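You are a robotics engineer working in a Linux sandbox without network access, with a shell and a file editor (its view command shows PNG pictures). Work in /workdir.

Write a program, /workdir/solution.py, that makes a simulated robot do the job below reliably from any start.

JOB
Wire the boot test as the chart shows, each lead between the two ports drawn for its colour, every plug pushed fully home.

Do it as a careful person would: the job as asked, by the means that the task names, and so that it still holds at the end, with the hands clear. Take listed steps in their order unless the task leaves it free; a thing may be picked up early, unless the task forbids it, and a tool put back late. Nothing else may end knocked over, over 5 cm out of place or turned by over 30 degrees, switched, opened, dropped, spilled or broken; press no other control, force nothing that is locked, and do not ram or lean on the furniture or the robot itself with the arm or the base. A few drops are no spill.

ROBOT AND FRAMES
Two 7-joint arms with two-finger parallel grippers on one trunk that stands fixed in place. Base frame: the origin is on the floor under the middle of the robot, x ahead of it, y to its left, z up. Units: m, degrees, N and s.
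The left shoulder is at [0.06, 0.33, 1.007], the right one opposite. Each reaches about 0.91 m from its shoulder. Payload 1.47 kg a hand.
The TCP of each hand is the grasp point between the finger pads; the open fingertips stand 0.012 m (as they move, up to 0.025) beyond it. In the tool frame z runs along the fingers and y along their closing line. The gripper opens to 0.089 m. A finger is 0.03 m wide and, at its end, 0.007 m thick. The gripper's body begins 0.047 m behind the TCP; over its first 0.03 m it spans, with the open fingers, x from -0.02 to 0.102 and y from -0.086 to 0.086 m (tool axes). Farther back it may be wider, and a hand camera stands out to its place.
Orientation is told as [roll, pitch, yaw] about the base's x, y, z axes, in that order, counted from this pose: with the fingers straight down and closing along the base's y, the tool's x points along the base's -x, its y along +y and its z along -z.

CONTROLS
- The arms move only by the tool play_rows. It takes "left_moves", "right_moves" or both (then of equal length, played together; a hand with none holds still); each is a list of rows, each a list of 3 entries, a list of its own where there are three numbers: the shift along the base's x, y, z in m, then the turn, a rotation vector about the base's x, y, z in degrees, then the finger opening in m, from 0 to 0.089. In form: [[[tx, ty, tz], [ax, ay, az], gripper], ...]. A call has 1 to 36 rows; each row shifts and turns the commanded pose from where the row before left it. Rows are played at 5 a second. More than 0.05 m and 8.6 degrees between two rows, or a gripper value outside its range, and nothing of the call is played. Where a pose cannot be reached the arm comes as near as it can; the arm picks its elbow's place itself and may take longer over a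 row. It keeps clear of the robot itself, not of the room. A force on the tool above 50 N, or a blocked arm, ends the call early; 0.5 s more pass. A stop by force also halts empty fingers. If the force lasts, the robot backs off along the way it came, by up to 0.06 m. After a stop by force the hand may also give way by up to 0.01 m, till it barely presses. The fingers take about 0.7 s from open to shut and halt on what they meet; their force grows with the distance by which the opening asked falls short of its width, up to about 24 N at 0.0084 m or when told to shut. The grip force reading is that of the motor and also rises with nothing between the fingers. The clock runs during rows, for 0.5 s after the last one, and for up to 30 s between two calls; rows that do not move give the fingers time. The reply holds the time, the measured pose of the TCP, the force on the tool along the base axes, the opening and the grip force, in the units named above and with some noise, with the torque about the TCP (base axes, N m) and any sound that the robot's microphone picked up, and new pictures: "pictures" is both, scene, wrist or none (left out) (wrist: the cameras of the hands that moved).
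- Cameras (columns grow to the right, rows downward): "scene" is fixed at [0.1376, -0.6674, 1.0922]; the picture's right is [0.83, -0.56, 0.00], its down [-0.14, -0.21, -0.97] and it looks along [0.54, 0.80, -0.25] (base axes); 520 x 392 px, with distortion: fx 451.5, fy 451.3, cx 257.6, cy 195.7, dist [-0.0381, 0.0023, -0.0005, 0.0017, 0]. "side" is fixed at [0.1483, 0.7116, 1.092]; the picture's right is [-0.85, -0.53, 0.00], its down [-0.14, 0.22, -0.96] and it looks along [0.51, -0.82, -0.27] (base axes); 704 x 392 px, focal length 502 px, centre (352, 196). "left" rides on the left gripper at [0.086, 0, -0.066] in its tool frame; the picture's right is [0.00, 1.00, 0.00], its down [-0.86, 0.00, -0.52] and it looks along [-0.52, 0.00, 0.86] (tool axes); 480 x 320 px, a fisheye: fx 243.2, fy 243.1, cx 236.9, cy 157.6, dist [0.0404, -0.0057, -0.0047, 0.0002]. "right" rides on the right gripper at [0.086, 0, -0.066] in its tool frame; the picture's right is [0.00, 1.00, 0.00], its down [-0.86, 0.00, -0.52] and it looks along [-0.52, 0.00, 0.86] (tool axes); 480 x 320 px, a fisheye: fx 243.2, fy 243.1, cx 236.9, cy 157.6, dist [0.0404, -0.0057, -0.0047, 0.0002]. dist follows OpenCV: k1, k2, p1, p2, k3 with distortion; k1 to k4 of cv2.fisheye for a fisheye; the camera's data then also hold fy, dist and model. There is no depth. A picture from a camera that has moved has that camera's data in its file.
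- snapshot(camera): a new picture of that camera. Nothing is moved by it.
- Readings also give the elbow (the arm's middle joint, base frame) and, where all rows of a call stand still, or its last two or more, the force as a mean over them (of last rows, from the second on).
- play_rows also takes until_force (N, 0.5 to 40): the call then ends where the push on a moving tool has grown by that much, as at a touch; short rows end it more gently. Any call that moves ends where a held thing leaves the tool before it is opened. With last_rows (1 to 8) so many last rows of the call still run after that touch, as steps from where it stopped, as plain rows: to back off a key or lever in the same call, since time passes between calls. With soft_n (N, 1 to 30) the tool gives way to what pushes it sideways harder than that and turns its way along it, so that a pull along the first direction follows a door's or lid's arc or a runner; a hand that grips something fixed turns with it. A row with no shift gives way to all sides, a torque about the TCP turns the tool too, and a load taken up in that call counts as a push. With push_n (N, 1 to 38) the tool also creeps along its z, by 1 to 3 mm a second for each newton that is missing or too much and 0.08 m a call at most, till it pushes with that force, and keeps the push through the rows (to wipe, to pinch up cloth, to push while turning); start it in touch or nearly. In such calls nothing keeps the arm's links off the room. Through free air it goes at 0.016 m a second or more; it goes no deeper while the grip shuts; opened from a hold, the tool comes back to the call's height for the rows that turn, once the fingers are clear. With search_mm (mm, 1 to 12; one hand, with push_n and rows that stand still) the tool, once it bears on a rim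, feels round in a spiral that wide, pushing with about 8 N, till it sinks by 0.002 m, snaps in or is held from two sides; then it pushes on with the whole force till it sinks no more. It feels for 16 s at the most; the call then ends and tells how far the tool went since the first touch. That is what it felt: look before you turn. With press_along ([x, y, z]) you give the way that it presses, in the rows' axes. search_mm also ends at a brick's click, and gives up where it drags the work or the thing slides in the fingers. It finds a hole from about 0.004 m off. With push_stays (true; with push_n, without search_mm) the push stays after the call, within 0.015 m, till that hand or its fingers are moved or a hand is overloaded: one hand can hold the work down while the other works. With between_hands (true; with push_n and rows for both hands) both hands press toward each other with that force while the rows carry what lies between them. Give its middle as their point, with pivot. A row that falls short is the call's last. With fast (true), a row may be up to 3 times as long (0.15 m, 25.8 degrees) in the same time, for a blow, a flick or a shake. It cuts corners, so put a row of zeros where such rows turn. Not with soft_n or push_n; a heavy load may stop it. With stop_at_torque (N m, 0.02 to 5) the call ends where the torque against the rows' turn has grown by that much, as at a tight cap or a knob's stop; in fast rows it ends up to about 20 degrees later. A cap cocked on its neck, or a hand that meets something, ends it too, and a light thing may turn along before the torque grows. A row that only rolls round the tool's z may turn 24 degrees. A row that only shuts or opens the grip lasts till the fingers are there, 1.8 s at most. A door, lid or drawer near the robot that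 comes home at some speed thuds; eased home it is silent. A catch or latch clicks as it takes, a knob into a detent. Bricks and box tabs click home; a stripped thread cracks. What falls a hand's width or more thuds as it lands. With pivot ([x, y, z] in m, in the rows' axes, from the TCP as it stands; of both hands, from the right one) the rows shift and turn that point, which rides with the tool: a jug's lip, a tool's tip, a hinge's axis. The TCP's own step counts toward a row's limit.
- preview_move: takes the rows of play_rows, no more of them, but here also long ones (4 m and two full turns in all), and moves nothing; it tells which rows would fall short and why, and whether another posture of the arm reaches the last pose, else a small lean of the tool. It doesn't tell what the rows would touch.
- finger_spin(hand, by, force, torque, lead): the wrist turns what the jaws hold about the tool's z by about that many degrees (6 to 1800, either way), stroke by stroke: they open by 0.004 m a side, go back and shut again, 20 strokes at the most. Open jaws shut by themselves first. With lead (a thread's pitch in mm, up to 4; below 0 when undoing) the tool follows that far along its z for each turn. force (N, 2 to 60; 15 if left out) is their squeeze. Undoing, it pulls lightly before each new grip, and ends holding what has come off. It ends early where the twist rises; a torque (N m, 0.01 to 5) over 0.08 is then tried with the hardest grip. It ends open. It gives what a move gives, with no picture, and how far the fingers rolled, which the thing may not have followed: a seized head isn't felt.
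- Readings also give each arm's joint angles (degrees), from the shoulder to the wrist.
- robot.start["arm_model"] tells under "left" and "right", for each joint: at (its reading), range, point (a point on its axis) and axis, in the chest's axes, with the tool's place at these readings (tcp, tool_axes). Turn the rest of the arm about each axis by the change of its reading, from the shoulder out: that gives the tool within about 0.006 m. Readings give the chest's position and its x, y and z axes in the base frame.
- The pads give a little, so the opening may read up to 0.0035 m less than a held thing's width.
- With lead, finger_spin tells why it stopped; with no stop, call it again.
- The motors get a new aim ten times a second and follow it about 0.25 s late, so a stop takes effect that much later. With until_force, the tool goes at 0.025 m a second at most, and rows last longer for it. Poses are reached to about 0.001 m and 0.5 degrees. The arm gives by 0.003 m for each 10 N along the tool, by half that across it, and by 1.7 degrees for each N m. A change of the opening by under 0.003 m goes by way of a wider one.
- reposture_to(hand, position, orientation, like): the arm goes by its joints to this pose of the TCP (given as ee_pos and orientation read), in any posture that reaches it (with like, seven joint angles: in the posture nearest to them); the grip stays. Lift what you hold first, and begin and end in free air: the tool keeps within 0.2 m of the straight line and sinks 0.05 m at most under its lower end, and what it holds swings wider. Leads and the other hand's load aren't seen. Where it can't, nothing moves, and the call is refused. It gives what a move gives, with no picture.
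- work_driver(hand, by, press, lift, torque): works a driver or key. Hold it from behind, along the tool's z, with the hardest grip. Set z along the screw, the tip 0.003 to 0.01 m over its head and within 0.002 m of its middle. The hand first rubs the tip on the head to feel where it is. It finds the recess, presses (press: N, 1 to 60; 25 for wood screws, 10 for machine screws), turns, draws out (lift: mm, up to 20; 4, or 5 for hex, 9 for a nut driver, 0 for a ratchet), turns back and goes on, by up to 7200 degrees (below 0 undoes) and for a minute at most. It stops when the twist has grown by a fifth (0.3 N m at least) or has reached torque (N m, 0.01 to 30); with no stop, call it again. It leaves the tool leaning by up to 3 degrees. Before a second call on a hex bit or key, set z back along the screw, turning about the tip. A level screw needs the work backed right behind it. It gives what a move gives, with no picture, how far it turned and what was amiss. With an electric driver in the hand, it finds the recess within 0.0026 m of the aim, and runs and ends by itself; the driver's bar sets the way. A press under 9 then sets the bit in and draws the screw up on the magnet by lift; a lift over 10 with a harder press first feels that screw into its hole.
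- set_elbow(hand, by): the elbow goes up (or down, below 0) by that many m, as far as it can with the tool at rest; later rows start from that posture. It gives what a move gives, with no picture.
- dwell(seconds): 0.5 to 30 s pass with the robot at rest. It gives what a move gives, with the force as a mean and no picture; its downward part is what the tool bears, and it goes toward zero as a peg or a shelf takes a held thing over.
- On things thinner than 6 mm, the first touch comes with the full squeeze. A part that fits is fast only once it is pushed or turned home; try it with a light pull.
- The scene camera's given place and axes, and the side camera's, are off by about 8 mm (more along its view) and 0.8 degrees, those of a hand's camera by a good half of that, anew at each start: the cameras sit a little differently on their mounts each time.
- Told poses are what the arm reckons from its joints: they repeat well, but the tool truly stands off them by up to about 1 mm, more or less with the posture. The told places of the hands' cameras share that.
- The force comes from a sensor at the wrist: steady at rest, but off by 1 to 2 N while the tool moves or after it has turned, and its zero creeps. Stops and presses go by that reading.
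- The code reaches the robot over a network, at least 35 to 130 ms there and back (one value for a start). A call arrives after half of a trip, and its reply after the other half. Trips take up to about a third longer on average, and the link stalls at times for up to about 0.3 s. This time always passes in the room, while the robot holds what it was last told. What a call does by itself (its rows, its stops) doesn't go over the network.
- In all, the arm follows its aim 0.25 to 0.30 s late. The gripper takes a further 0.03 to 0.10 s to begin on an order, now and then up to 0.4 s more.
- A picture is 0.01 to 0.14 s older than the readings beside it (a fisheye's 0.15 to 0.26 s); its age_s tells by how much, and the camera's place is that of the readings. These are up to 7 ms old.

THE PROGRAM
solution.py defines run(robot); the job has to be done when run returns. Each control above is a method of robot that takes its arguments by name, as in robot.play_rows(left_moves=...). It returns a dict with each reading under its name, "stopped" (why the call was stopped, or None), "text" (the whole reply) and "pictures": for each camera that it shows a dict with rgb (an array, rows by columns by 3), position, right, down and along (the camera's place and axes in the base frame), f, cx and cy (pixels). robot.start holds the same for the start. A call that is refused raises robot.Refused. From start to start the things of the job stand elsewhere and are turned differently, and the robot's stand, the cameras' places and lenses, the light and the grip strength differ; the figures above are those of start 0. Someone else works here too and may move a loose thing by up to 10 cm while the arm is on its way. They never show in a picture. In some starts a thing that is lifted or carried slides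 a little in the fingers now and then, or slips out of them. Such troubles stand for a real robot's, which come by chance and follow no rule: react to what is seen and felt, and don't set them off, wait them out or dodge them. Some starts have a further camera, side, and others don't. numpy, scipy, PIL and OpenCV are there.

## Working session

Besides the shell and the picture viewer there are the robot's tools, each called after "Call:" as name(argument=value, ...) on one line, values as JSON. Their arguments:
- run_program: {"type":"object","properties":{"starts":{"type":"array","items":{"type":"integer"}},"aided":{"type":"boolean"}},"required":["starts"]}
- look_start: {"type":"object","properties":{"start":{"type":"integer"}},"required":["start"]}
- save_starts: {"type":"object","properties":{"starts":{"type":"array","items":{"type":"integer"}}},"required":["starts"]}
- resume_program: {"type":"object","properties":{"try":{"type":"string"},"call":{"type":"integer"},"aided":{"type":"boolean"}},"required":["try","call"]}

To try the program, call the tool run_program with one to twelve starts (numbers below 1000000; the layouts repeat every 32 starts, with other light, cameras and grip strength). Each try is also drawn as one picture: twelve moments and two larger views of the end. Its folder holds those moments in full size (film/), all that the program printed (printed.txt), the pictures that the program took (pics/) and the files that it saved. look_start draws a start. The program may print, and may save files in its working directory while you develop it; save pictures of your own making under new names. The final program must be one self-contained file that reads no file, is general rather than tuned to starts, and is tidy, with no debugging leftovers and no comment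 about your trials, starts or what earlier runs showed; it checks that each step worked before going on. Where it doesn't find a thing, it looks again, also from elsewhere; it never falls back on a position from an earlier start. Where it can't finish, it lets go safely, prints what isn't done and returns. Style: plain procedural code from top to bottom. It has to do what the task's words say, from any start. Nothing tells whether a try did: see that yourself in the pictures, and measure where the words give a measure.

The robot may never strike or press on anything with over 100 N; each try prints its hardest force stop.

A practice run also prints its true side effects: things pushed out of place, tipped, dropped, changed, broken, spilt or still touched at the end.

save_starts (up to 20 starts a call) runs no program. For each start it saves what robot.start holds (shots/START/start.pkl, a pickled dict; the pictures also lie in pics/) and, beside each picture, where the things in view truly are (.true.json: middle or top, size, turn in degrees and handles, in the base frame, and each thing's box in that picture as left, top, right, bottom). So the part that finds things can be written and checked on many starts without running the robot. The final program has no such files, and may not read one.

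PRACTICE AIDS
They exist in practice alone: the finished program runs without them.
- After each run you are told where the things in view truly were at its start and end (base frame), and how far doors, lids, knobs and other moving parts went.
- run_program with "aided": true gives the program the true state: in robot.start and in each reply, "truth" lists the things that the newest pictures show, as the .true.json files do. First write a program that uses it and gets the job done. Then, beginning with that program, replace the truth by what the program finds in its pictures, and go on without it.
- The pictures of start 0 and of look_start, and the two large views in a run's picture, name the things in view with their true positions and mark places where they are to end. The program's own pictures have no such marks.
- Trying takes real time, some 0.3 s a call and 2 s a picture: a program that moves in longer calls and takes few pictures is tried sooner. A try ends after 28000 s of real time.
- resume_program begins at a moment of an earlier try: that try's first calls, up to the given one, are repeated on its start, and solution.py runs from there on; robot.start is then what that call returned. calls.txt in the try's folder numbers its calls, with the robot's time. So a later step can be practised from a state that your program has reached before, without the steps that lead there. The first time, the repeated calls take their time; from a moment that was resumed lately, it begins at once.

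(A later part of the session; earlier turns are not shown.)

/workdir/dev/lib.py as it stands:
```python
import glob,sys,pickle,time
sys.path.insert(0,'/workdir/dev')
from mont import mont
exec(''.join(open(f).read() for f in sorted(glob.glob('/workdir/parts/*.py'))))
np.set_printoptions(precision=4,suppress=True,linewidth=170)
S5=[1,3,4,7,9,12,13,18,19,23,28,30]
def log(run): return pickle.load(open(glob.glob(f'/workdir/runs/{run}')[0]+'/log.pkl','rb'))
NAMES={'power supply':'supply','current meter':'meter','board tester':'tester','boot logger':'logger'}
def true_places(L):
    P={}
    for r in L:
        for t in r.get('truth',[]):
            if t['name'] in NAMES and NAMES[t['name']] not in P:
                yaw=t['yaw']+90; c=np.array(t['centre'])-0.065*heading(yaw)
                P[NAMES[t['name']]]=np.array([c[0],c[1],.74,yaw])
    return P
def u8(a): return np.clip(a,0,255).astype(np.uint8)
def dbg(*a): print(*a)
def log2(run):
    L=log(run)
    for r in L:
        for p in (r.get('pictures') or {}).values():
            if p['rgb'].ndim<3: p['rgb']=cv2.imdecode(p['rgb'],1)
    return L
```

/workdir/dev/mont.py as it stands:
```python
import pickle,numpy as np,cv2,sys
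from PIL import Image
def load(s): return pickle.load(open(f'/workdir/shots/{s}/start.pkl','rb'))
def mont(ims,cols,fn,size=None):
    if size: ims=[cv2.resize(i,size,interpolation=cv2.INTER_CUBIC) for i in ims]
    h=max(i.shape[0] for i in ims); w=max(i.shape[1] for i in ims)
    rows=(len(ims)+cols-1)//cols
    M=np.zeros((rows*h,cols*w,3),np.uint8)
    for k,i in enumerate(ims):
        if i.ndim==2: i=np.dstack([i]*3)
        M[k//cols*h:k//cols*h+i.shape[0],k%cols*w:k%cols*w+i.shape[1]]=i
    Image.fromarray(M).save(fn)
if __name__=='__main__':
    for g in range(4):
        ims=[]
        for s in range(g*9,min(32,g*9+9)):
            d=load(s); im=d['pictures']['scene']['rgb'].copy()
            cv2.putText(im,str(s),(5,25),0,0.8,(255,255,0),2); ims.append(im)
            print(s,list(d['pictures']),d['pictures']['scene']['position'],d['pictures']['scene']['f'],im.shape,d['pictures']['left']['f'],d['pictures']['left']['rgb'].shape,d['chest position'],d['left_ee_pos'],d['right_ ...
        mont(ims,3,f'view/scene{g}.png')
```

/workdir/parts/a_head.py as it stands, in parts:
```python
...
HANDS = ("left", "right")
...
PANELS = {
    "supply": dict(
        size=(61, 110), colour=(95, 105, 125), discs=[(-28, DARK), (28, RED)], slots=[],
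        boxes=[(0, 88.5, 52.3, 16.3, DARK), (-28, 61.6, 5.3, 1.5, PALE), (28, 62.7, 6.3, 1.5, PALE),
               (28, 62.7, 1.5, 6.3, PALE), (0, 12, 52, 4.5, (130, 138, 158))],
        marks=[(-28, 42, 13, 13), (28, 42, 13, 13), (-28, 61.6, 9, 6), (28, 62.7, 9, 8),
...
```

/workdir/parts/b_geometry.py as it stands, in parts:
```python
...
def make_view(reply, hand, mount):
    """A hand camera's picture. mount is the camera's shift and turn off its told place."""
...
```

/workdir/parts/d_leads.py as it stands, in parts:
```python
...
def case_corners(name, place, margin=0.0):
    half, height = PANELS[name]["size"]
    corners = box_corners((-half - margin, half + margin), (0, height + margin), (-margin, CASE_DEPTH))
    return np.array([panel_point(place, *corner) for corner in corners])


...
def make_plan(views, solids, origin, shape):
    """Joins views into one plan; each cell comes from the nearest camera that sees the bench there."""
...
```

Call:
run_program(starts=[32,33,34,35,36,37,38,39,40,41,42,43], aided=true)

```text
start 32: the program ran to its end; ended at 32 s after 10 calls; force stops 0; side effects: none; picture: runs/006_start32/film.png
truly, at the start (base frame, m): red lead middle [0.643, 0.083, 0.742]; red plug middle [0.637, 0.249, 0.746], turned 2.0 degrees; red plug middle [0.65, -0.083, 0.746], turned -178.0 degrees; yellow lead middle [0.637, -0.08, 0.742]; yellow plug middle [0.612, 0.084, 0.746], turned 9.0 degrees; yellow plug middle [0.661, -0.244, 0.746], turned -171.0 degrees; white lead middle [0.595, 0.028, 0.742]; white plug middle [0.607, 0.19, 0.744], turned -5.0 degrees; white plug middle [0.582, -0.134, 0.744], turned 175.0 degrees; black lead middle [0.494, 0.036, 0.742]; black plug middle [0.491, 0.282, 0.746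], turned 1.0 degrees; black plug middle [0.497, -0.21, 0.746], turned -179.0 degrees; power supply middle [0.747, 0.252, 0.795], turned -90.0 degrees; address label middle [0.73, -0.335, 0.815], turned -90.0 degrees; current meter middle [0.765, 0.112, 0.788], turned -90.0 degrees; boot logger middle [0.758, -0.184, 0.788], turned -93.0 degrees
truly, at the end (base frame, m): red lead middle [0.643, 0.083, 0.742]; red plug middle [0.637, 0.249, 0.746], turned 2.0 degrees; red plug middle [0.65, -0.083, 0.746], turned -178.0 degrees; yellow lead middle [0.637, -0.08, 0.742]; yellow plug middle [0.612, 0.084, 0.746], turned 9.0 degrees; yellow plug middle [0.661, -0.244, 0.746], turned -171.0 degrees; white lead middle [0.595, 0.028, 0.742]; white plug middle [0.607, 0.19, 0.744], turned -5.0 degrees; white plug middle [0.582, -0.134, 0.744], turned 175.0 degrees; black lead middle [0.494, 0.036, 0.742]; black plug middle [0.491, 0.282, 0.746], turned 1.0 degrees; black plug middle [0.497, -0.21, 0.746], turned -179.0 degrees; current meter middle [0.765, 0.112, 0.788], turned -90.0 degrees; board tester middle [0.765, -0.041, 0.782], turned -90.0 degrees; boot logger middle [0.758, -0.184, 0.788], turned -93.0 degrees; power supply middle [0.747, 0.252, 0.795], turned -90.0 degrees
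truly, parts that move: brown mailer left inner wall turns from 90 (shut) to 0 (open) degrees: -0 at the start, -0 to -0 on the way, -0 at the end
True

start 33: the program ran to its end; ended at 30 s after 10 calls; force stops 0; side effects: none; picture: runs/006_start33/film.png
truly, at the start (base frame, m): red lead middle [0.55, 0.002, 0.742]; red plug middle [0.567, 0.167, 0.746], turned -6.0 degrees; red plug middle [0.533, -0.163, 0.746], turned 174.0 degrees; yellow lead middle [0.463, -0.21, 0.744]; yellow plug middle [0.492, -0.047, 0.746], turned -8.0 degrees; yellow plug middle [0.443, -0.374, 0.746], turned 178.0 degrees; white lead middle [0.467, -0.183, 0.742]; white plug middle [0.431, -0.025, 0.744], turned 9.0 degrees; white plug middle [0.506, -0.34, 0.744], turned -170.0 degrees; black lead middle [0.414, -0.084, 0.742]; black plug middle [0.447, 0.16, 0.746], turned -8.0 degrees; black plug middle [0.38, -0.328, 0.746], turned 172.0 degrees; boot logger middle [0.665, -0.281, 0.788], turned -90.0 degrees; board tester middle [0.665, -0.141, 0.782], turned -90.0 degrees; address label middle [0.63, -0.435, 0.815], turned -90.0 degrees; current meter middle [0.665, 0.012, 0.788], turned -90.0 degrees
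truly, at the end (base frame, m): red lead middle [0.55, 0.002, 0.742]; red plug middle [0.567, 0.167, 0.746], turned -6.0 degrees; red plug middle [0.533, -0.163, 0.746], turned 174.0 degrees; yellow lead middle [0.463, -0.21, 0.744]; yellow plug middle [0.492, -0.047, 0.746], turned -8.0 degrees; yellow plug middle [0.443, -0.374, 0.746], turned 178.0 degrees; white lead middle [0.467, -0.183, 0.742]; white plug middle [0.431, -0.025, 0.744], turned 9.0 degrees; white plug middle [0.506, -0.34, 0.744], turned -170.0 degrees; black lead middle [0.414, -0.084, 0.742]; black plug middle [0.447, 0.16, 0.746], turned -8.0 degrees; black plug middle [0.38, -0.328, 0.746], turned 172.0 degrees; current meter middle [0.665, 0.012, 0.788], turned -90.0 degrees; board tester middle [0.665, -0.141, 0.782], turned -90.0 degrees; boot logger middle [0.665, -0.281, 0.788], turned -90.0 degrees; power supply middle [0.665, 0.145, 0.795], turned -90.0 degrees
True

start 34: the program ran to its end; ended at 31 s after 10 calls; force stops 0; side effects: none; picture: runs/006_start34/film.png
truly, at the start (base frame, m): red lead middle [0.643, 0.094, 0.742]; red plug middle [0.611, 0.257, 0.746], turned 11.0 degrees; red plug middle [0.674, -0.069, 0.746], turned -169.0 degrees; yellow lead middle [0.619, -0.017, 0.742]; yellow plug middle [0.611, 0.148, 0.746], turned 3.0 degrees; yellow plug middle [0.627, -0.183, 0.746], turned -177.0 degrees; white lead middle [0.544, -0.089, 0.742]; white plug middle [0.549, 0.073, 0.744], turned -2.0 degrees; white plug middle [0.539, -0.252, 0.744], turned 178.0 degrees; black lead middle [0.542, -0.052, 0.743]; black plug middle [0.542, 0.193, 0.746], turned 4.0 degrees; black plug middle [0.576, -0.297, 0.746], turned -176.0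 degrees; address label middle [0.73, -0.335, 0.815], turned -90.0 degrees; boot logger middle [0.765, -0.181, 0.788], turned -90.0 degrees; brown mailer left inner wall middle [0.597, -0.427, 0.741], turned to -0.0 degrees (shut 90.0, open 0.0); power supply middle [0.75, 0.255, 0.795], turned -86.0 degrees
truly, at the end (base frame, m): red lead middle [0.643, 0.094, 0.742]; red plug middle [0.611, 0.257, 0.746], turned 11.0 degrees; red plug middle [0.674, -0.069, 0.746], turned -169.0 degrees; yellow lead middle [0.619, -0.017, 0.742]; yellow plug middle [0.611, 0.148, 0.746], turned 3.0 degrees; yellow plug middle [0.627, -0.183, 0.746], turned -177.0 degrees; white lead middle [0.544, -0.089, 0.742]; white plug middle [0.549, 0.073, 0.744], turned -2.0 degrees; white plug middle [0.539, -0.252, 0.744], turned 178.0 degrees; black lead middle [0.542, -0.052, 0.743]; black plug middle [0.542, 0.193, 0.746], turned 4.0 degrees; black plug middle [0.576, -0.297, 0.746], turned -176.0 degrees; current meter middle [0.765, 0.112, 0.788], turned -90.0 degrees; board tester middle [0.765, -0.041, 0.782], turned -90.0 degrees; boot logger middle [0.765, -0.181, 0.788], turned -90.0 degrees; power supply middle [0.75, 0.255, 0.795], turned -86.0 degrees
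truly, parts that move: brown mailer left inner wall turns from 90 (shut) to 0 (open) degrees: -0 at the start, -0 to -0 on the way, -0 at the end
True

start 35: the program ran to its end; ended at 31 s after 10 calls; force stops 0; side effects: none; picture: runs/006_start35/film.png
truly, at the start (base frame, m): red lead middle [0.599, 0.077, 0.742]; red plug middle [0.656, 0.232, 0.746], turned -15.0 degrees; red plug middle [0.534, -0.075, 0.746], turned 159.0 degrees; yellow lead middle [0.617, 0.107, 0.744]; yellow plug middle [0.618, 0.272, 0.746], turned -2.0 degrees; yellow plug middle [0.613, -0.059, 0.746], turned 177.0 degrees; white lead middle [0.565, 0.025, 0.744]; white plug middle [0.578, 0.187, 0.744], turned -5.0 degrees; white plug middle [0.55, -0.137, 0.744], turned 174.0 degrees; black lead middle [0.517, -0.001, 0.742]; black plug middle [0.493, 0.243, 0.746], turned 8.0 degrees; black plug middle [0.561, -0.244, 0.746], turned -172.0 degrees
truly, at the end (base frame, m): red lead middle [0.599, 0.077, 0.742]; red plug middle [0.656, 0.232, 0.746], turned -15.0 degrees; red plug middle [0.534, -0.075, 0.746], turned 159.0 degrees; yellow lead middle [0.617, 0.107, 0.744]; yellow plug middle [0.618, 0.272, 0.746], turned -2.0 degrees; yellow plug middle [0.613, -0.059, 0.746], turned 177.0 degrees; white lead middle [0.565, 0.025, 0.744]; white plug middle [0.578, 0.187, 0.744], turned -5.0 degrees; white plug middle [0.55, -0.137, 0.744], turned 174.0 degrees; black lead middle [0.517, -0.001, 0.742]; black plug middle [0.493, 0.243, 0.746], turned 8.0 degrees; black plug middle [0.561, -0.244, 0.746], turned -172.0 degrees; current meter middle [0.765, 0.162, 0.788], turned -90.0 degrees; board tester middle [0.765, 0.009, 0.782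], turned -90.0 degrees; boot logger middle [0.727, -0.145, 0.788], turned -100.0 degrees; power supply middle [0.765, 0.295, 0.795], turned -90.0 degrees
truly, parts that move: brown mailer left inner wall turns from 90 (shut) to 0 (open) degrees: -0 at the start, -0 to -0 on the way, -0 at the end; brown mailer left front ear turns from 90 (shut) to 0 (open) degrees: -0 at the start, -0 to -0 on the way, -0 at the end
True

start 36: the program ran to its end; ended at 33 s after 10 calls; force stops 0; side effects: none; picture: runs/006_start36/film.png
truly, at the start (base frame, m): red lead middle [0.571, -0.065, 0.742]; red plug middle [0.522, 0.093, 0.746], turned 17.0 degrees; red plug middle [0.621, -0.223, 0.746], turned -163.0 degrees; yellow lead middle [0.583, -0.168, 0.744]; yellow plug middle [0.573, -0.003, 0.746], turned 4.0 degrees; yellow plug middle [0.596, -0.334, 0.746], turned -175.0 degrees; white lead middle [0.489, -0.204, 0.742]; white plug middle [0.49, -0.042, 0.744], turned 0.0 degrees; white plug middle [0.487, -0.367, 0.744], turned 180.0 degrees; black lead middle [0.444, -0.22, 0.742]; black plug middle [0.425, 0.025, 0.746], turned 4.0 degrees; black plug middle [0.463, -0.465, 0.746], turned -176.0 degrees; boot logger middle [0.715, -0.331, 0.788], turned -90.0 degrees; address label middle [0.68, -0.485, 0.815], turned -90.0 degrees; power supply middle [0.697, 0.1, 0.795], turned -87.0 degrees; board tester middle [0.715, -0.191, 0.782], turned -90.0 degrees
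truly, at the end (base frame, m): red lead middle [0.571, -0.065, 0.742]; red plug middle [0.522, 0.093, 0.746], turned 17.0 degrees; red plug middle [0.621, -0.223, 0.746], turned -163.0 degrees; yellow lead middle [0.583, -0.168, 0.744]; yellow plug middle [0.573, -0.003, 0.746], turned 4.0 degrees; yellow plug middle [0.596, -0.334, 0.746], turned -175.0 degrees; white lead middle [0.489, -0.204, 0.742]; white plug middle [0.49, -0.042, 0.744], turned 0.0 degrees; white plug middle [0.487, -0.367, 0.744], turned 180.0 degrees; black lead middle [0.444, -0.22, 0.742]; black plug middle [0.425, 0.025, 0.746], turned 4.0 degrees; black plug middle [0.463, -0.465, 0.746], turned -176.0 degrees; current meter middle [0.715, -0.038, 0.788], turned -90.0 degrees; board tester middle [0.715, -0.191, 0.782], turned -90.0 degrees; power supply middle [0.697, 0.1, 0.795], turned -87.0 degrees; boot logger middle [0.715, -0.331, 0.788], turned -90.0 degrees
True

start 37: the program ran to its end; ended at 30 s after 10 calls; force stops 0; side effects: none; picture: runs/006_start37/film.png
truly, at the start (base frame, m): red lead middle [0.61, -0.02, 0.742]; red plug middle [0.626, 0.145, 0.746], turned -6.0 degrees; red plug middle [0.593, -0.185, 0.746], turned 174.0 degrees; yellow lead middle [0.573, -0.063, 0.743]; yellow plug middle [0.577, 0.102, 0.746], turned -3.0 degrees; yellow plug middle [0.537, -0.222, 0.746], turned 156.0 degrees; white lead middle [0.575, -0.231, 0.742]; white plug middle [0.523, -0.077, 0.744], turned 18.0 degrees; white plug middle [0.627, -0.385, 0.744], turned -161.0 degrees; black lead middle [0.451, -0.157, 0.742]; black plug middle [0.427, 0.087, 0.746], turned 6.0 degrees; black plug middle [0.475, -0.403, 0.746], turned -174.0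 degrees; boot logger middle [0.715, -0.281, 0.788], turned -90.0 degrees; board tester middle [0.715, -0.141, 0.782], turned -90.0 degrees; power supply middle [0.715, 0.145, 0.795], turned -90.0 degrees; address label middle [0.68, -0.435, 0.815], turned -90.0 degrees
truly, at the end (base frame, m): red lead middle [0.61, -0.02, 0.742]; red plug middle [0.626, 0.145, 0.746], turned -6.0 degrees; red plug middle [0.593, -0.185, 0.746], turned 174.0 degrees; yellow lead middle [0.573, -0.063, 0.743]; yellow plug middle [0.577, 0.102, 0.746], turned -3.0 degrees; yellow plug middle [0.537, -0.222, 0.746], turned 156.0 degrees; white lead middle [0.575, -0.231, 0.742]; white plug middle [0.523, -0.077, 0.744], turned 18.0 degrees; white plug middle [0.627, -0.385, 0.744], turned -161.0 degrees; black lead middle [0.451, -0.157, 0.742]; black plug middle [0.427, 0.087, 0.746], turned 6.0 degrees; black plug middle [0.475, -0.403, 0.746], turned -174.0 degrees; current meter middle [0.715, 0.012, 0.788], turned -90.0 degrees; board tester middle [0.715, -0.141, 0.782], turned -90.0 degrees; boot logger middle [0.715, -0.281, 0.788], turned -90.0 degrees; power supply middle [0.715, 0.145, 0.795], turned -90.0 degrees
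True

start 38: the program ran to its end; ended at 30 s after 10 calls; force stops 0; side effects: none; picture: runs/006_start38/film.png
truly, at the start (base frame, m): red lead middle [0.513, 0.018, 0.742]; red plug middle [0.534, 0.182, 0.746], turned -7.0 degrees; red plug middle [0.493, -0.147, 0.746], turned 173.0 degrees; yellow lead middle [0.565, -0.085, 0.742]; yellow plug middle [0.549, 0.08, 0.746], turned 7.0 degrees; yellow plug middle [0.588, -0.249, 0.746], turned -165.0 degrees; white lead middle [0.582, -0.012, 0.742]; white plug middle [0.572, 0.15, 0.744], turned 3.0 degrees; white plug middle [0.6, -0.173, 0.744], turned -170.0 degrees; black lead middle [0.432, -0.071, 0.742]; black plug middle [0.433, 0.174, 0.746], turned 0.0 degrees; black plug middle [0.431, -0.318, 0.746], turned 180.0 degrees; power supply middle [0.715, 0.195, 0.795], turned -90.0 degrees; current meter middle [0.715, 0.062, 0.788], turned -90.0 degrees; boot logger middle [0.708, -0.239, 0.788], turned -89.0 degrees; address label middle [0.68, -0.385, 0.815], turned -90.0 degrees
truly, at the end (base frame, m): red lead middle [0.513, 0.018, 0.742]; red plug middle [0.534, 0.182, 0.746], turned -7.0 degrees; red plug middle [0.493, -0.147, 0.746], turned 173.0 degrees; yellow lead middle [0.565, -0.085, 0.742]; yellow plug middle [0.549, 0.08, 0.746], turned 7.0 degrees; yellow plug middle [0.588, -0.249, 0.746], turned -165.0 degrees; white lead middle [0.582, -0.012, 0.742]; white plug middle [0.572, 0.15, 0.744], turned 3.0 degrees; white plug middle [0.6, -0.173, 0.744], turned -170.0 degrees; black lead middle [0.432, -0.071, 0.742]; black plug middle [0.433, 0.174, 0.746], turned 0.0 degrees; black plug middle [0.431, -0.318, 0.746], turned 180.0 degrees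; current meter middle [0.715, 0.062, 0.788], turned -90.0 degrees; board tester middle [0.715, -0.091, 0.782], turned -90.0 degrees; boot logger middle [0.708, -0.239, 0.788], turned -89.0 degrees; power supply middle [0.715, 0.195, 0.795], turned -90.0 degrees
True

start 39: the program ran to its end; ended at 40 s after 10 calls; force stops 0; side effects: none; picture: runs/006_start39/film.png
truly, at the start (base frame, m): red lead middle [0.626, -0.048, 0.742]; red plug middle [0.592, 0.114, 0.746], turned 12.0 degrees; red plug middle [0.661, -0.21, 0.746], turned -168.0 degrees; yellow lead middle [0.575, -0.273, 0.742]; yellow plug middle [0.536, -0.112, 0.746], turned 13.0 degrees; yellow plug middle [0.614, -0.435, 0.746], turned -166.0 degrees; white lead middle [0.561, -0.195, 0.744]; white plug middle [0.565, -0.034, 0.744], turned 4.0 degrees; white plug middle [0.531, -0.354, 0.744], turned 165.0 degrees; black lead middle [0.546, -0.114, 0.744]; black plug middle [0.631, 0.117, 0.746], turned -14.0 degrees; black plug middle [0.51, -0.36, 0.746], turned 166.0 degrees; address label middle [0.73, -0.485, 0.815], turned -90.0 degrees; brown mailer left inner wall middle [0.597, -0.577, 0.741], turned to -0.0 degrees (shut 90.0, open 0.0); boot logger middle [0.765, -0.331, 0.788], turned -90.0 degrees; brown mailer left wall top middle [0.597, -0.609, 0.741], turned to -0.0 degrees (shut 90.0, open 0.0)
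truly, at the end (base frame, m): red lead middle [0.626, -0.048, 0.742]; red plug middle [0.592, 0.114, 0.746], turned 12.0 degrees; red plug middle [0.661, -0.21, 0.746], turned -168.0 degrees; yellow lead middle [0.575, -0.273, 0.742]; yellow plug middle [0.536, -0.112, 0.746], turned 13.0 degrees; yellow plug middle [0.614, -0.435, 0.746], turned -166.0 degrees; white lead middle [0.561, -0.195, 0.744]; white plug middle [0.565, -0.034, 0.744], turned 4.0 degrees; white plug middle [0.531, -0.354, 0.744], turned 165.0 degrees; black lead middle [0.546, -0.114, 0.744]; black plug middle [0.631, 0.117, 0.746], turned -14.0 degrees; black plug middle [0.51, -0.36, 0.746], turned 166.0 degrees; current meter middle [0.765, -0.038, 0.788], turned -90.0 degrees; board tester middle [0.765, -0.191, 0.782], turned -90.0 degrees; boot logger middle [0.765, -0.331, 0.788], turned -90.0 degrees; power supply middle [0.765, 0.095, 0.795], turned -90.0 degrees
truly, parts that move: brown mailer left inner wall turns from 90 (shut) to 0 (open) degrees: -0 at the start, -0 to -0 on the way, -0 at the end; brown mailer left wall top turns from 90 (shut) to 0 (open) degrees: -0 at the start, -0 to -0 on the way, -0 at the end
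True

start 40: the program ran to its end; ended at 31 s after 10 calls; force stops 0; side effects: none; picture: runs/006_start40/film.png
truly, at the start (base frame, m): red lead middle [0.606, -0.04, 0.742]; red plug middle [0.601, 0.126, 0.746], turned 2.0 degrees; red plug middle [0.611, -0.206, 0.746], turned -178.0 degrees; yellow lead middle [0.558, -0.062, 0.742]; yellow plug middle [0.549, 0.103, 0.746], turned 3.0 degrees; yellow plug middle [0.567, -0.228, 0.746], turned -177.0 degrees; white lead middle [0.567, -0.249, 0.742]; white plug middle [0.511, -0.097, 0.744], turned 20.0 degrees; white plug middle [0.624, -0.402, 0.744], turned -160.0 degrees; black lead middle [0.434, -0.182, 0.742]; black plug middle [0.423, 0.064, 0.746], turned 3.0 degrees; black plug middle [0.446, -0.428, 0.746], turned -177.0 degrees; power supply middle [0.715, 0.145, 0.795], turned -90.0 degrees; address label middle [0.68, -0.435, 0.815], turned -90.0 degrees; current meter middle [0.715, 0.012, 0.788], turned -90.0 degrees
truly, at the end (base frame, m): red lead middle [0.606, -0.04, 0.742]; red plug middle [0.601, 0.126, 0.746], turned 2.0 degrees; red plug middle [0.611, -0.206, 0.746], turned -178.0 degrees; yellow lead middle [0.558, -0.062, 0.742]; yellow plug middle [0.549, 0.103, 0.746], turned 3.0 degrees; yellow plug middle [0.567, -0.228, 0.746], turned -177.0 degrees; white lead middle [0.567, -0.249, 0.742]; white plug middle [0.511, -0.097, 0.744], turned 20.0 degrees; white plug middle [0.624, -0.402, 0.744], turned -160.0 degrees; black lead middle [0.434, -0.182, 0.742]; black plug middle [0.423, 0.064, 0.746], turned 3.0 degrees; black plug middle [0.446, -0.428, 0.746], turned -177.0 degrees; current meter middle [0.715, 0.012, 0.788], turned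 -90.0 degrees; board tester middle [0.715, -0.141, 0.782], turned -90.0 degrees; boot logger middle [0.71, -0.289, 0.788], turned -96.0 degrees; power supply middle [0.715, 0.145, 0.795], turned -90.0 degrees
True

start 41: the program ran to its end; ended at 32 s after 10 calls; force stops 0; side effects: none; picture: runs/006_start41/film.png
truly, at the start (base frame, m): red lead middle [0.564, -0.058, 0.745]; red plug middle [0.535, 0.106, 0.746], turned 6.0 degrees; red plug middle [0.622, -0.213, 0.746], turned -156.0 degrees; yellow lead middle [0.581, -0.189, 0.743]; yellow plug middle [0.563, -0.024, 0.746], turned 2.0 degrees; yellow plug middle [0.611, -0.352, 0.746], turned -170.0 degrees; white lead middle [0.517, -0.248, 0.742]; white plug middle [0.483, -0.089, 0.744], turned 12.0 degrees; white plug middle [0.552, -0.407, 0.744], turned -168.0 degrees; black lead middle [0.55, -0.201, 0.742]; black plug middle [0.517, 0.042, 0.746], turned 10.0 degrees; black plug middle [0.603, -0.442, 0.746], turned -170.0 degrees; power supply middle [0.715, 0.095, 0.795], turned -90.0 degrees; current meter middle [0.715, -0.038, 0.788], turned -90.0 degrees; boot logger middle [0.707, -0.339, 0.788], turned -91.0 degrees; board tester middle [0.715, -0.191, 0.782], turned -90.0 degrees
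truly, at the end (base frame, m): red lead middle [0.564, -0.058, 0.745]; red plug middle [0.535, 0.106, 0.746], turned 6.0 degrees; red plug middle [0.622, -0.213, 0.746], turned -156.0 degrees; yellow lead middle [0.581, -0.189, 0.743]; yellow plug middle [0.563, -0.024, 0.746], turned 2.0 degrees; yellow plug middle [0.611, -0.352, 0.746], turned -170.0 degrees; white lead middle [0.517, -0.248, 0.742]; white plug middle [0.483, -0.089, 0.744], turned 12.0 degrees; white plug middle [0.552, -0.407, 0.744], turned -168.0 degrees; black lead middle [0.55, -0.201, 0.742]; black plug middle [0.517, 0.042, 0.746], turned 10.0 degrees; black plug middle [0.603, -0.442, 0.746], turned -170.0 degrees; current meter middle [0.715, -0.038, 0.788], turned -90.0 degrees; board tester middle [0.715, -0.191, 0.782], turned -90.0 degrees; boot logger middle [0.707, -0.339, 0.788], turned -91.0 degrees; power supply middle [0.715, 0.095, 0.795], turned -90.0 degrees
True

start 42: the program ran to its end; ended at 32 s after 10 calls; force stops 0; side effects: none; picture: runs/006_start42/film.png
truly, at the start (base frame, m): red lead middle [0.591, 0.017, 0.742]; red plug middle [0.596, 0.183, 0.746], turned -2.0 degrees; red plug middle [0.586, -0.149, 0.746], turned 178.0 degrees; yellow lead middle [0.563, -0.152, 0.742]; yellow plug middle [0.557, 0.014, 0.746], turned 2.0 degrees; yellow plug middle [0.568, -0.318, 0.746], turned -178.0 degrees; white lead middle [0.496, 0.008, 0.742]; white plug middle [0.498, 0.17, 0.744], turned -1.0 degrees; white plug middle [0.494, -0.155, 0.744], turned 179.0 degrees; black lead middle [0.492, -0.076, 0.743]; black plug middle [0.539, 0.165, 0.746], turned -8.0 degrees; black plug middle [0.474, -0.322, 0.746], turned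 172.0 degrees; address label middle [0.68, -0.385, 0.815], turned -90.0 degrees; boot logger middle [0.693, -0.236, 0.788], turned -89.0 degrees
truly, at the end (base frame, m): red lead middle [0.591, 0.017, 0.742]; red plug middle [0.596, 0.183, 0.746], turned -2.0 degrees; red plug middle [0.586, -0.149, 0.746], turned 178.0 degrees; yellow lead middle [0.563, -0.152, 0.742]; yellow plug middle [0.557, 0.014, 0.746], turned 2.0 degrees; yellow plug middle [0.568, -0.318, 0.746], turned -178.0 degrees; white lead middle [0.496, 0.008, 0.742]; white plug middle [0.498, 0.17, 0.744], turned -1.0 degrees; white plug middle [0.494, -0.155, 0.744], turned 179.0 degrees; black lead middle [0.492, -0.076, 0.743]; black plug middle [0.539, 0.165, 0.746], turned -8.0 degrees; black plug middle [0.474, -0.322, 0.746], turned 172.0 degrees; current meter middle [0.715, 0.062, 0.788], turned -90.0 degrees; board tester middle [0.715, -0.091, 0.782], turned -90.0 degrees; boot logger middle [0.693, -0.236, 0.788], turned -89.0 degrees; power supply middle [0.715, 0.195, 0.795], turned -90.0 degrees
True

start 43: the program ran to its end; ended at 30 s after 10 calls; force stops 0; side effects: none; picture: runs/006_start43/film.png
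truly, at the start (base frame, m): red lead middle [0.598, 0.075, 0.742]; red plug middle [0.573, 0.239, 0.746], turned 8.0 degrees; red plug middle [0.622, -0.089, 0.746], turned -172.0 degrees; yellow lead middle [0.587, -0.149, 0.742]; yellow plug middle [0.575, 0.016, 0.746], turned 4.0 degrees; yellow plug middle [0.599, -0.315, 0.746], turned -176.0 degrees; white lead middle [0.508, -0.088, 0.742]; white plug middle [0.526, 0.074, 0.744], turned -6.0 degrees; white plug middle [0.49, -0.249, 0.744], turned 174.0 degrees; black lead middle [0.453, -0.116, 0.742]; black plug middle [0.45, 0.129, 0.746], turned 1.0 degrees; black plug middle [0.457, -0.363, 0.746], turned -179.0 degrees; boot logger middle [0.713, -0.237, 0.788], turned -93.0 degrees; address label middle [0.68, -0.385, 0.815], turned -90.0 degrees; board tester middle [0.715, -0.091, 0.782], turned -90.0 degrees; brown mailer left inner wall middle [0.547, -0.477, 0.741], turned to -0.0 degrees (shut 90.0, open 0.0)
truly, at the end (base frame, m): red lead middle [0.598, 0.075, 0.742]; red plug middle [0.573, 0.239, 0.746], turned 8.0 degrees; red plug middle [0.622, -0.089, 0.746], turned -172.0 degrees; yellow lead middle [0.587, -0.149, 0.742]; yellow plug middle [0.575, 0.016, 0.746], turned 4.0 degrees; yellow plug middle [0.599, -0.315, 0.746], turned -176.0 degrees; white lead middle [0.508, -0.088, 0.742]; white plug middle [0.526, 0.074, 0.744], turned -6.0 degrees; white plug middle [0.49, -0.249, 0.744], turned 174.0 degrees; black lead middle [0.453, -0.116, 0.742]; black plug middle [0.45, 0.129, 0.746], turned 1.0 degrees; black plug middle [0.457, -0.363, 0.746], turned -179.0 degrees; current meter middle [0.715, 0.062, 0.788], turned -90.0 degrees; board tester middle [0.715, -0.091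, 0.782], turned -90.0 degrees; boot logger middle [0.713, -0.237, 0.788], turned -93.0 degrees; power supply middle [0.715, 0.195, 0.795], turned -90.0 degrees
truly, parts that move: brown mailer left inner wall turns from 90 (shut) to 0 (open) degrees: -0 at the start, -0 to -0 on the way, -0 at the end
True
```

```bash
cd /workdir && cat > dev/e6.py <<'E'
from lib import *
ims=[]
for s in range(32,44):
    L=log2(f'006_start{s}'); st=[r for r in L if 'state' in r][0]['state']; M,P=st['mounts'],st['places']; T=true_places(L)
    print(s,L[-1]['note'],np.round([(P[n]-T[n])*[1000,1000,1000,1] for n in PANELS],1).tolist(), L[2]['left_joint angles'],L[2]['right_joint angles'])
    m=P['meter']
    plan=make_plan([make_view(L[8],h,M[h]) for h in HANDS],[case_corners(n,p,3) for n,p in P.items()],m[:3]+[-.31,-.53,.005],(320,780))
    ims+=[u8(plan['image'])[::-1,::-1]]
mont(ims,2,'view/a.png')
E
python dev/e6.py
```

```text
32 cpu 11.2072 [[1.0, -0.2, -0.8, -0.0], [1.0, -0.9, -0.8, 0.1], [0.3, -0.7, -0.8, -0.1], [0.1, -1.1, -0.8, 0.4]] [37.2, -27.6, -12.7, 136.3, -11.5, 61.9, -150.0] [37.7, -27.5, -13.2, 136.1, -11.6, 62.1, -150.0]
33 cpu 9.3283 [[-0.5, -0.9, -0.1, -0.5], [-0.2, -0.6, -0.1, -0.2], [-0.3, -0.2, -0.1, -0.4], [-0.9, -0.4, -0.1, -0.0]] [31.8, -27.0, -8.2, 136.2, -8.9, 61.7, -152.3] [32.2, -26.9, -8.6, 136.1, -8.9, 61.8, -152.3]
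34 cpu 10.4667 [[-0.4, -0.8, -1.1, 0.5], [-0.2, -0.5, -1.1, 0.1], [0.1, -0.8, -1.1, -0.1], [-0.0, -1.3, -1.1, 0.0]] [36.2, -27.4, -12.0, 136.0, -10.9, 62.1, -150.3] [32.1, -27.2, -8.5, 136.4, -8.9, 61.6, -152.2]
35 cpu 9.9678 [[0.4, -0.3, -0.5, -0.1], [-0.1, -0.4, -0.5, 0.0], [-0.6, -0.4, -0.5, 0.1], [-1.1, 0.4, -0.5, -0.1]] [36.2, -27.3, -12.0, 136.1, -10.9, 62.0, -150.6] [32.0, -27.0, -8.6, 136.2, -8.8, 61.7, -152.5]
36 cpu 10.0944 [[-0.2, -1.0, -0.5, 0.2], [-0.3, -0.5, -0.5, 0.2], [-0.7, -0.2, -0.5, -0.1], [-0.7, -0.4, -0.5, -0.2]] [35.7, -27.1, -11.4, 135.8, -10.5, 62.3, -150.6] [32.1, -27.0, -8.4, 136.1, -9.1, 61.8, -152.1]
37 cpu 9.2131 [[0.3, -0.7, -0.5, -0.2], [0.3, -0.7, -0.5, -0.0], [0.1, -0.8, -0.5, -0.1], [0.1, -0.8, -0.5, 0.1]] [32.1, -27.1, -8.5, 136.3, -9.1, 61.6, -152.2] [32.1, -27.0, -8.5, 136.1, -9.1, 61.8, -151.9]
38 cpu 9.2138 [[-0.1, -0.2, -0.4, -0.0], [-0.0, 0.0, -0.4, 0.2], [0.2, 0.1, -0.4, 0.1], [0.3, 0.0, -0.4, -0.2]] [32.3, -26.9, -8.7, 136.1, -9.1, 61.8, -151.9] [31.9, -27.1, -8.3, 136.2, -8.9, 61.8, -152.1]
39 cpu 10.5047 [[-0.2, -0.8, -0.7, -0.1], [-0.2, -0.9, -0.7, -0.1], [0.1, -0.8, -0.7, 0.0], [0.4, -1.1, -0.7, 0.2]] [35.6, -27.1, -11.4, 135.9, -10.6, 62.2, -150.7] [30.4, -27.0, -7.2, 136.2, -8.0, 61.6, -152.9]
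40 cpu 10.779 [[-0.3, -0.1, 0.5, -0.1], [-0.0, 0.1, 0.5, -0.0], [0.6, 0.4, 0.5, 0.2], [0.9, -0.3, 0.5, -0.4]] [32.0, -26.9, -8.3, 136.1, -9.0, 61.8, -152.0] [32.2, -27.1, -8.6, 136.1, -9.0, 61.9, -152.3]
41 cpu 9.8358 [[0.1, -0.3, -0.5, -0.0], [-0.2, -0.7, -0.5, -0.1], [-0.4, -0.6, -0.5, -0.2], [-0.5, 0.2, -0.5, -0.1]] [32.0, -26.9, -8.5, 136.0, -9.1, 61.9, -152.0] [32.0, -27.0, -8.3, 136.1, -9.0, 61.9, -152.3]
42 cpu 11.2512 [[-1.3, -0.2, -0.8, -0.2], [-1.0, -0.1, -0.8, 0.1], [-0.1, 0.1, -0.8, 0.1], [0.2, 0.1, -0.8, 0.2]] [32.2, -27.1, -8.6, 136.1, -9.1, 61.8, -152.3] [32.2, -26.9, -8.7, 135.9, -8.9, 62.0, -152.3]
43 cpu 9.7489 [[-0.4, -0.2, -0.3, 0.1], [-0.2, 0.1, -0.3, 0.2], [0.5, -0.1, -0.3, 0.3], [0.3, -0.6, -0.3, -0.0]] [32.0, -27.0, -8.5, 136.1, -9.0, 61.9, -152.0] [32.3, -26.9, -8.8, 136.2, -8.9, 61.8, -152.3]
```

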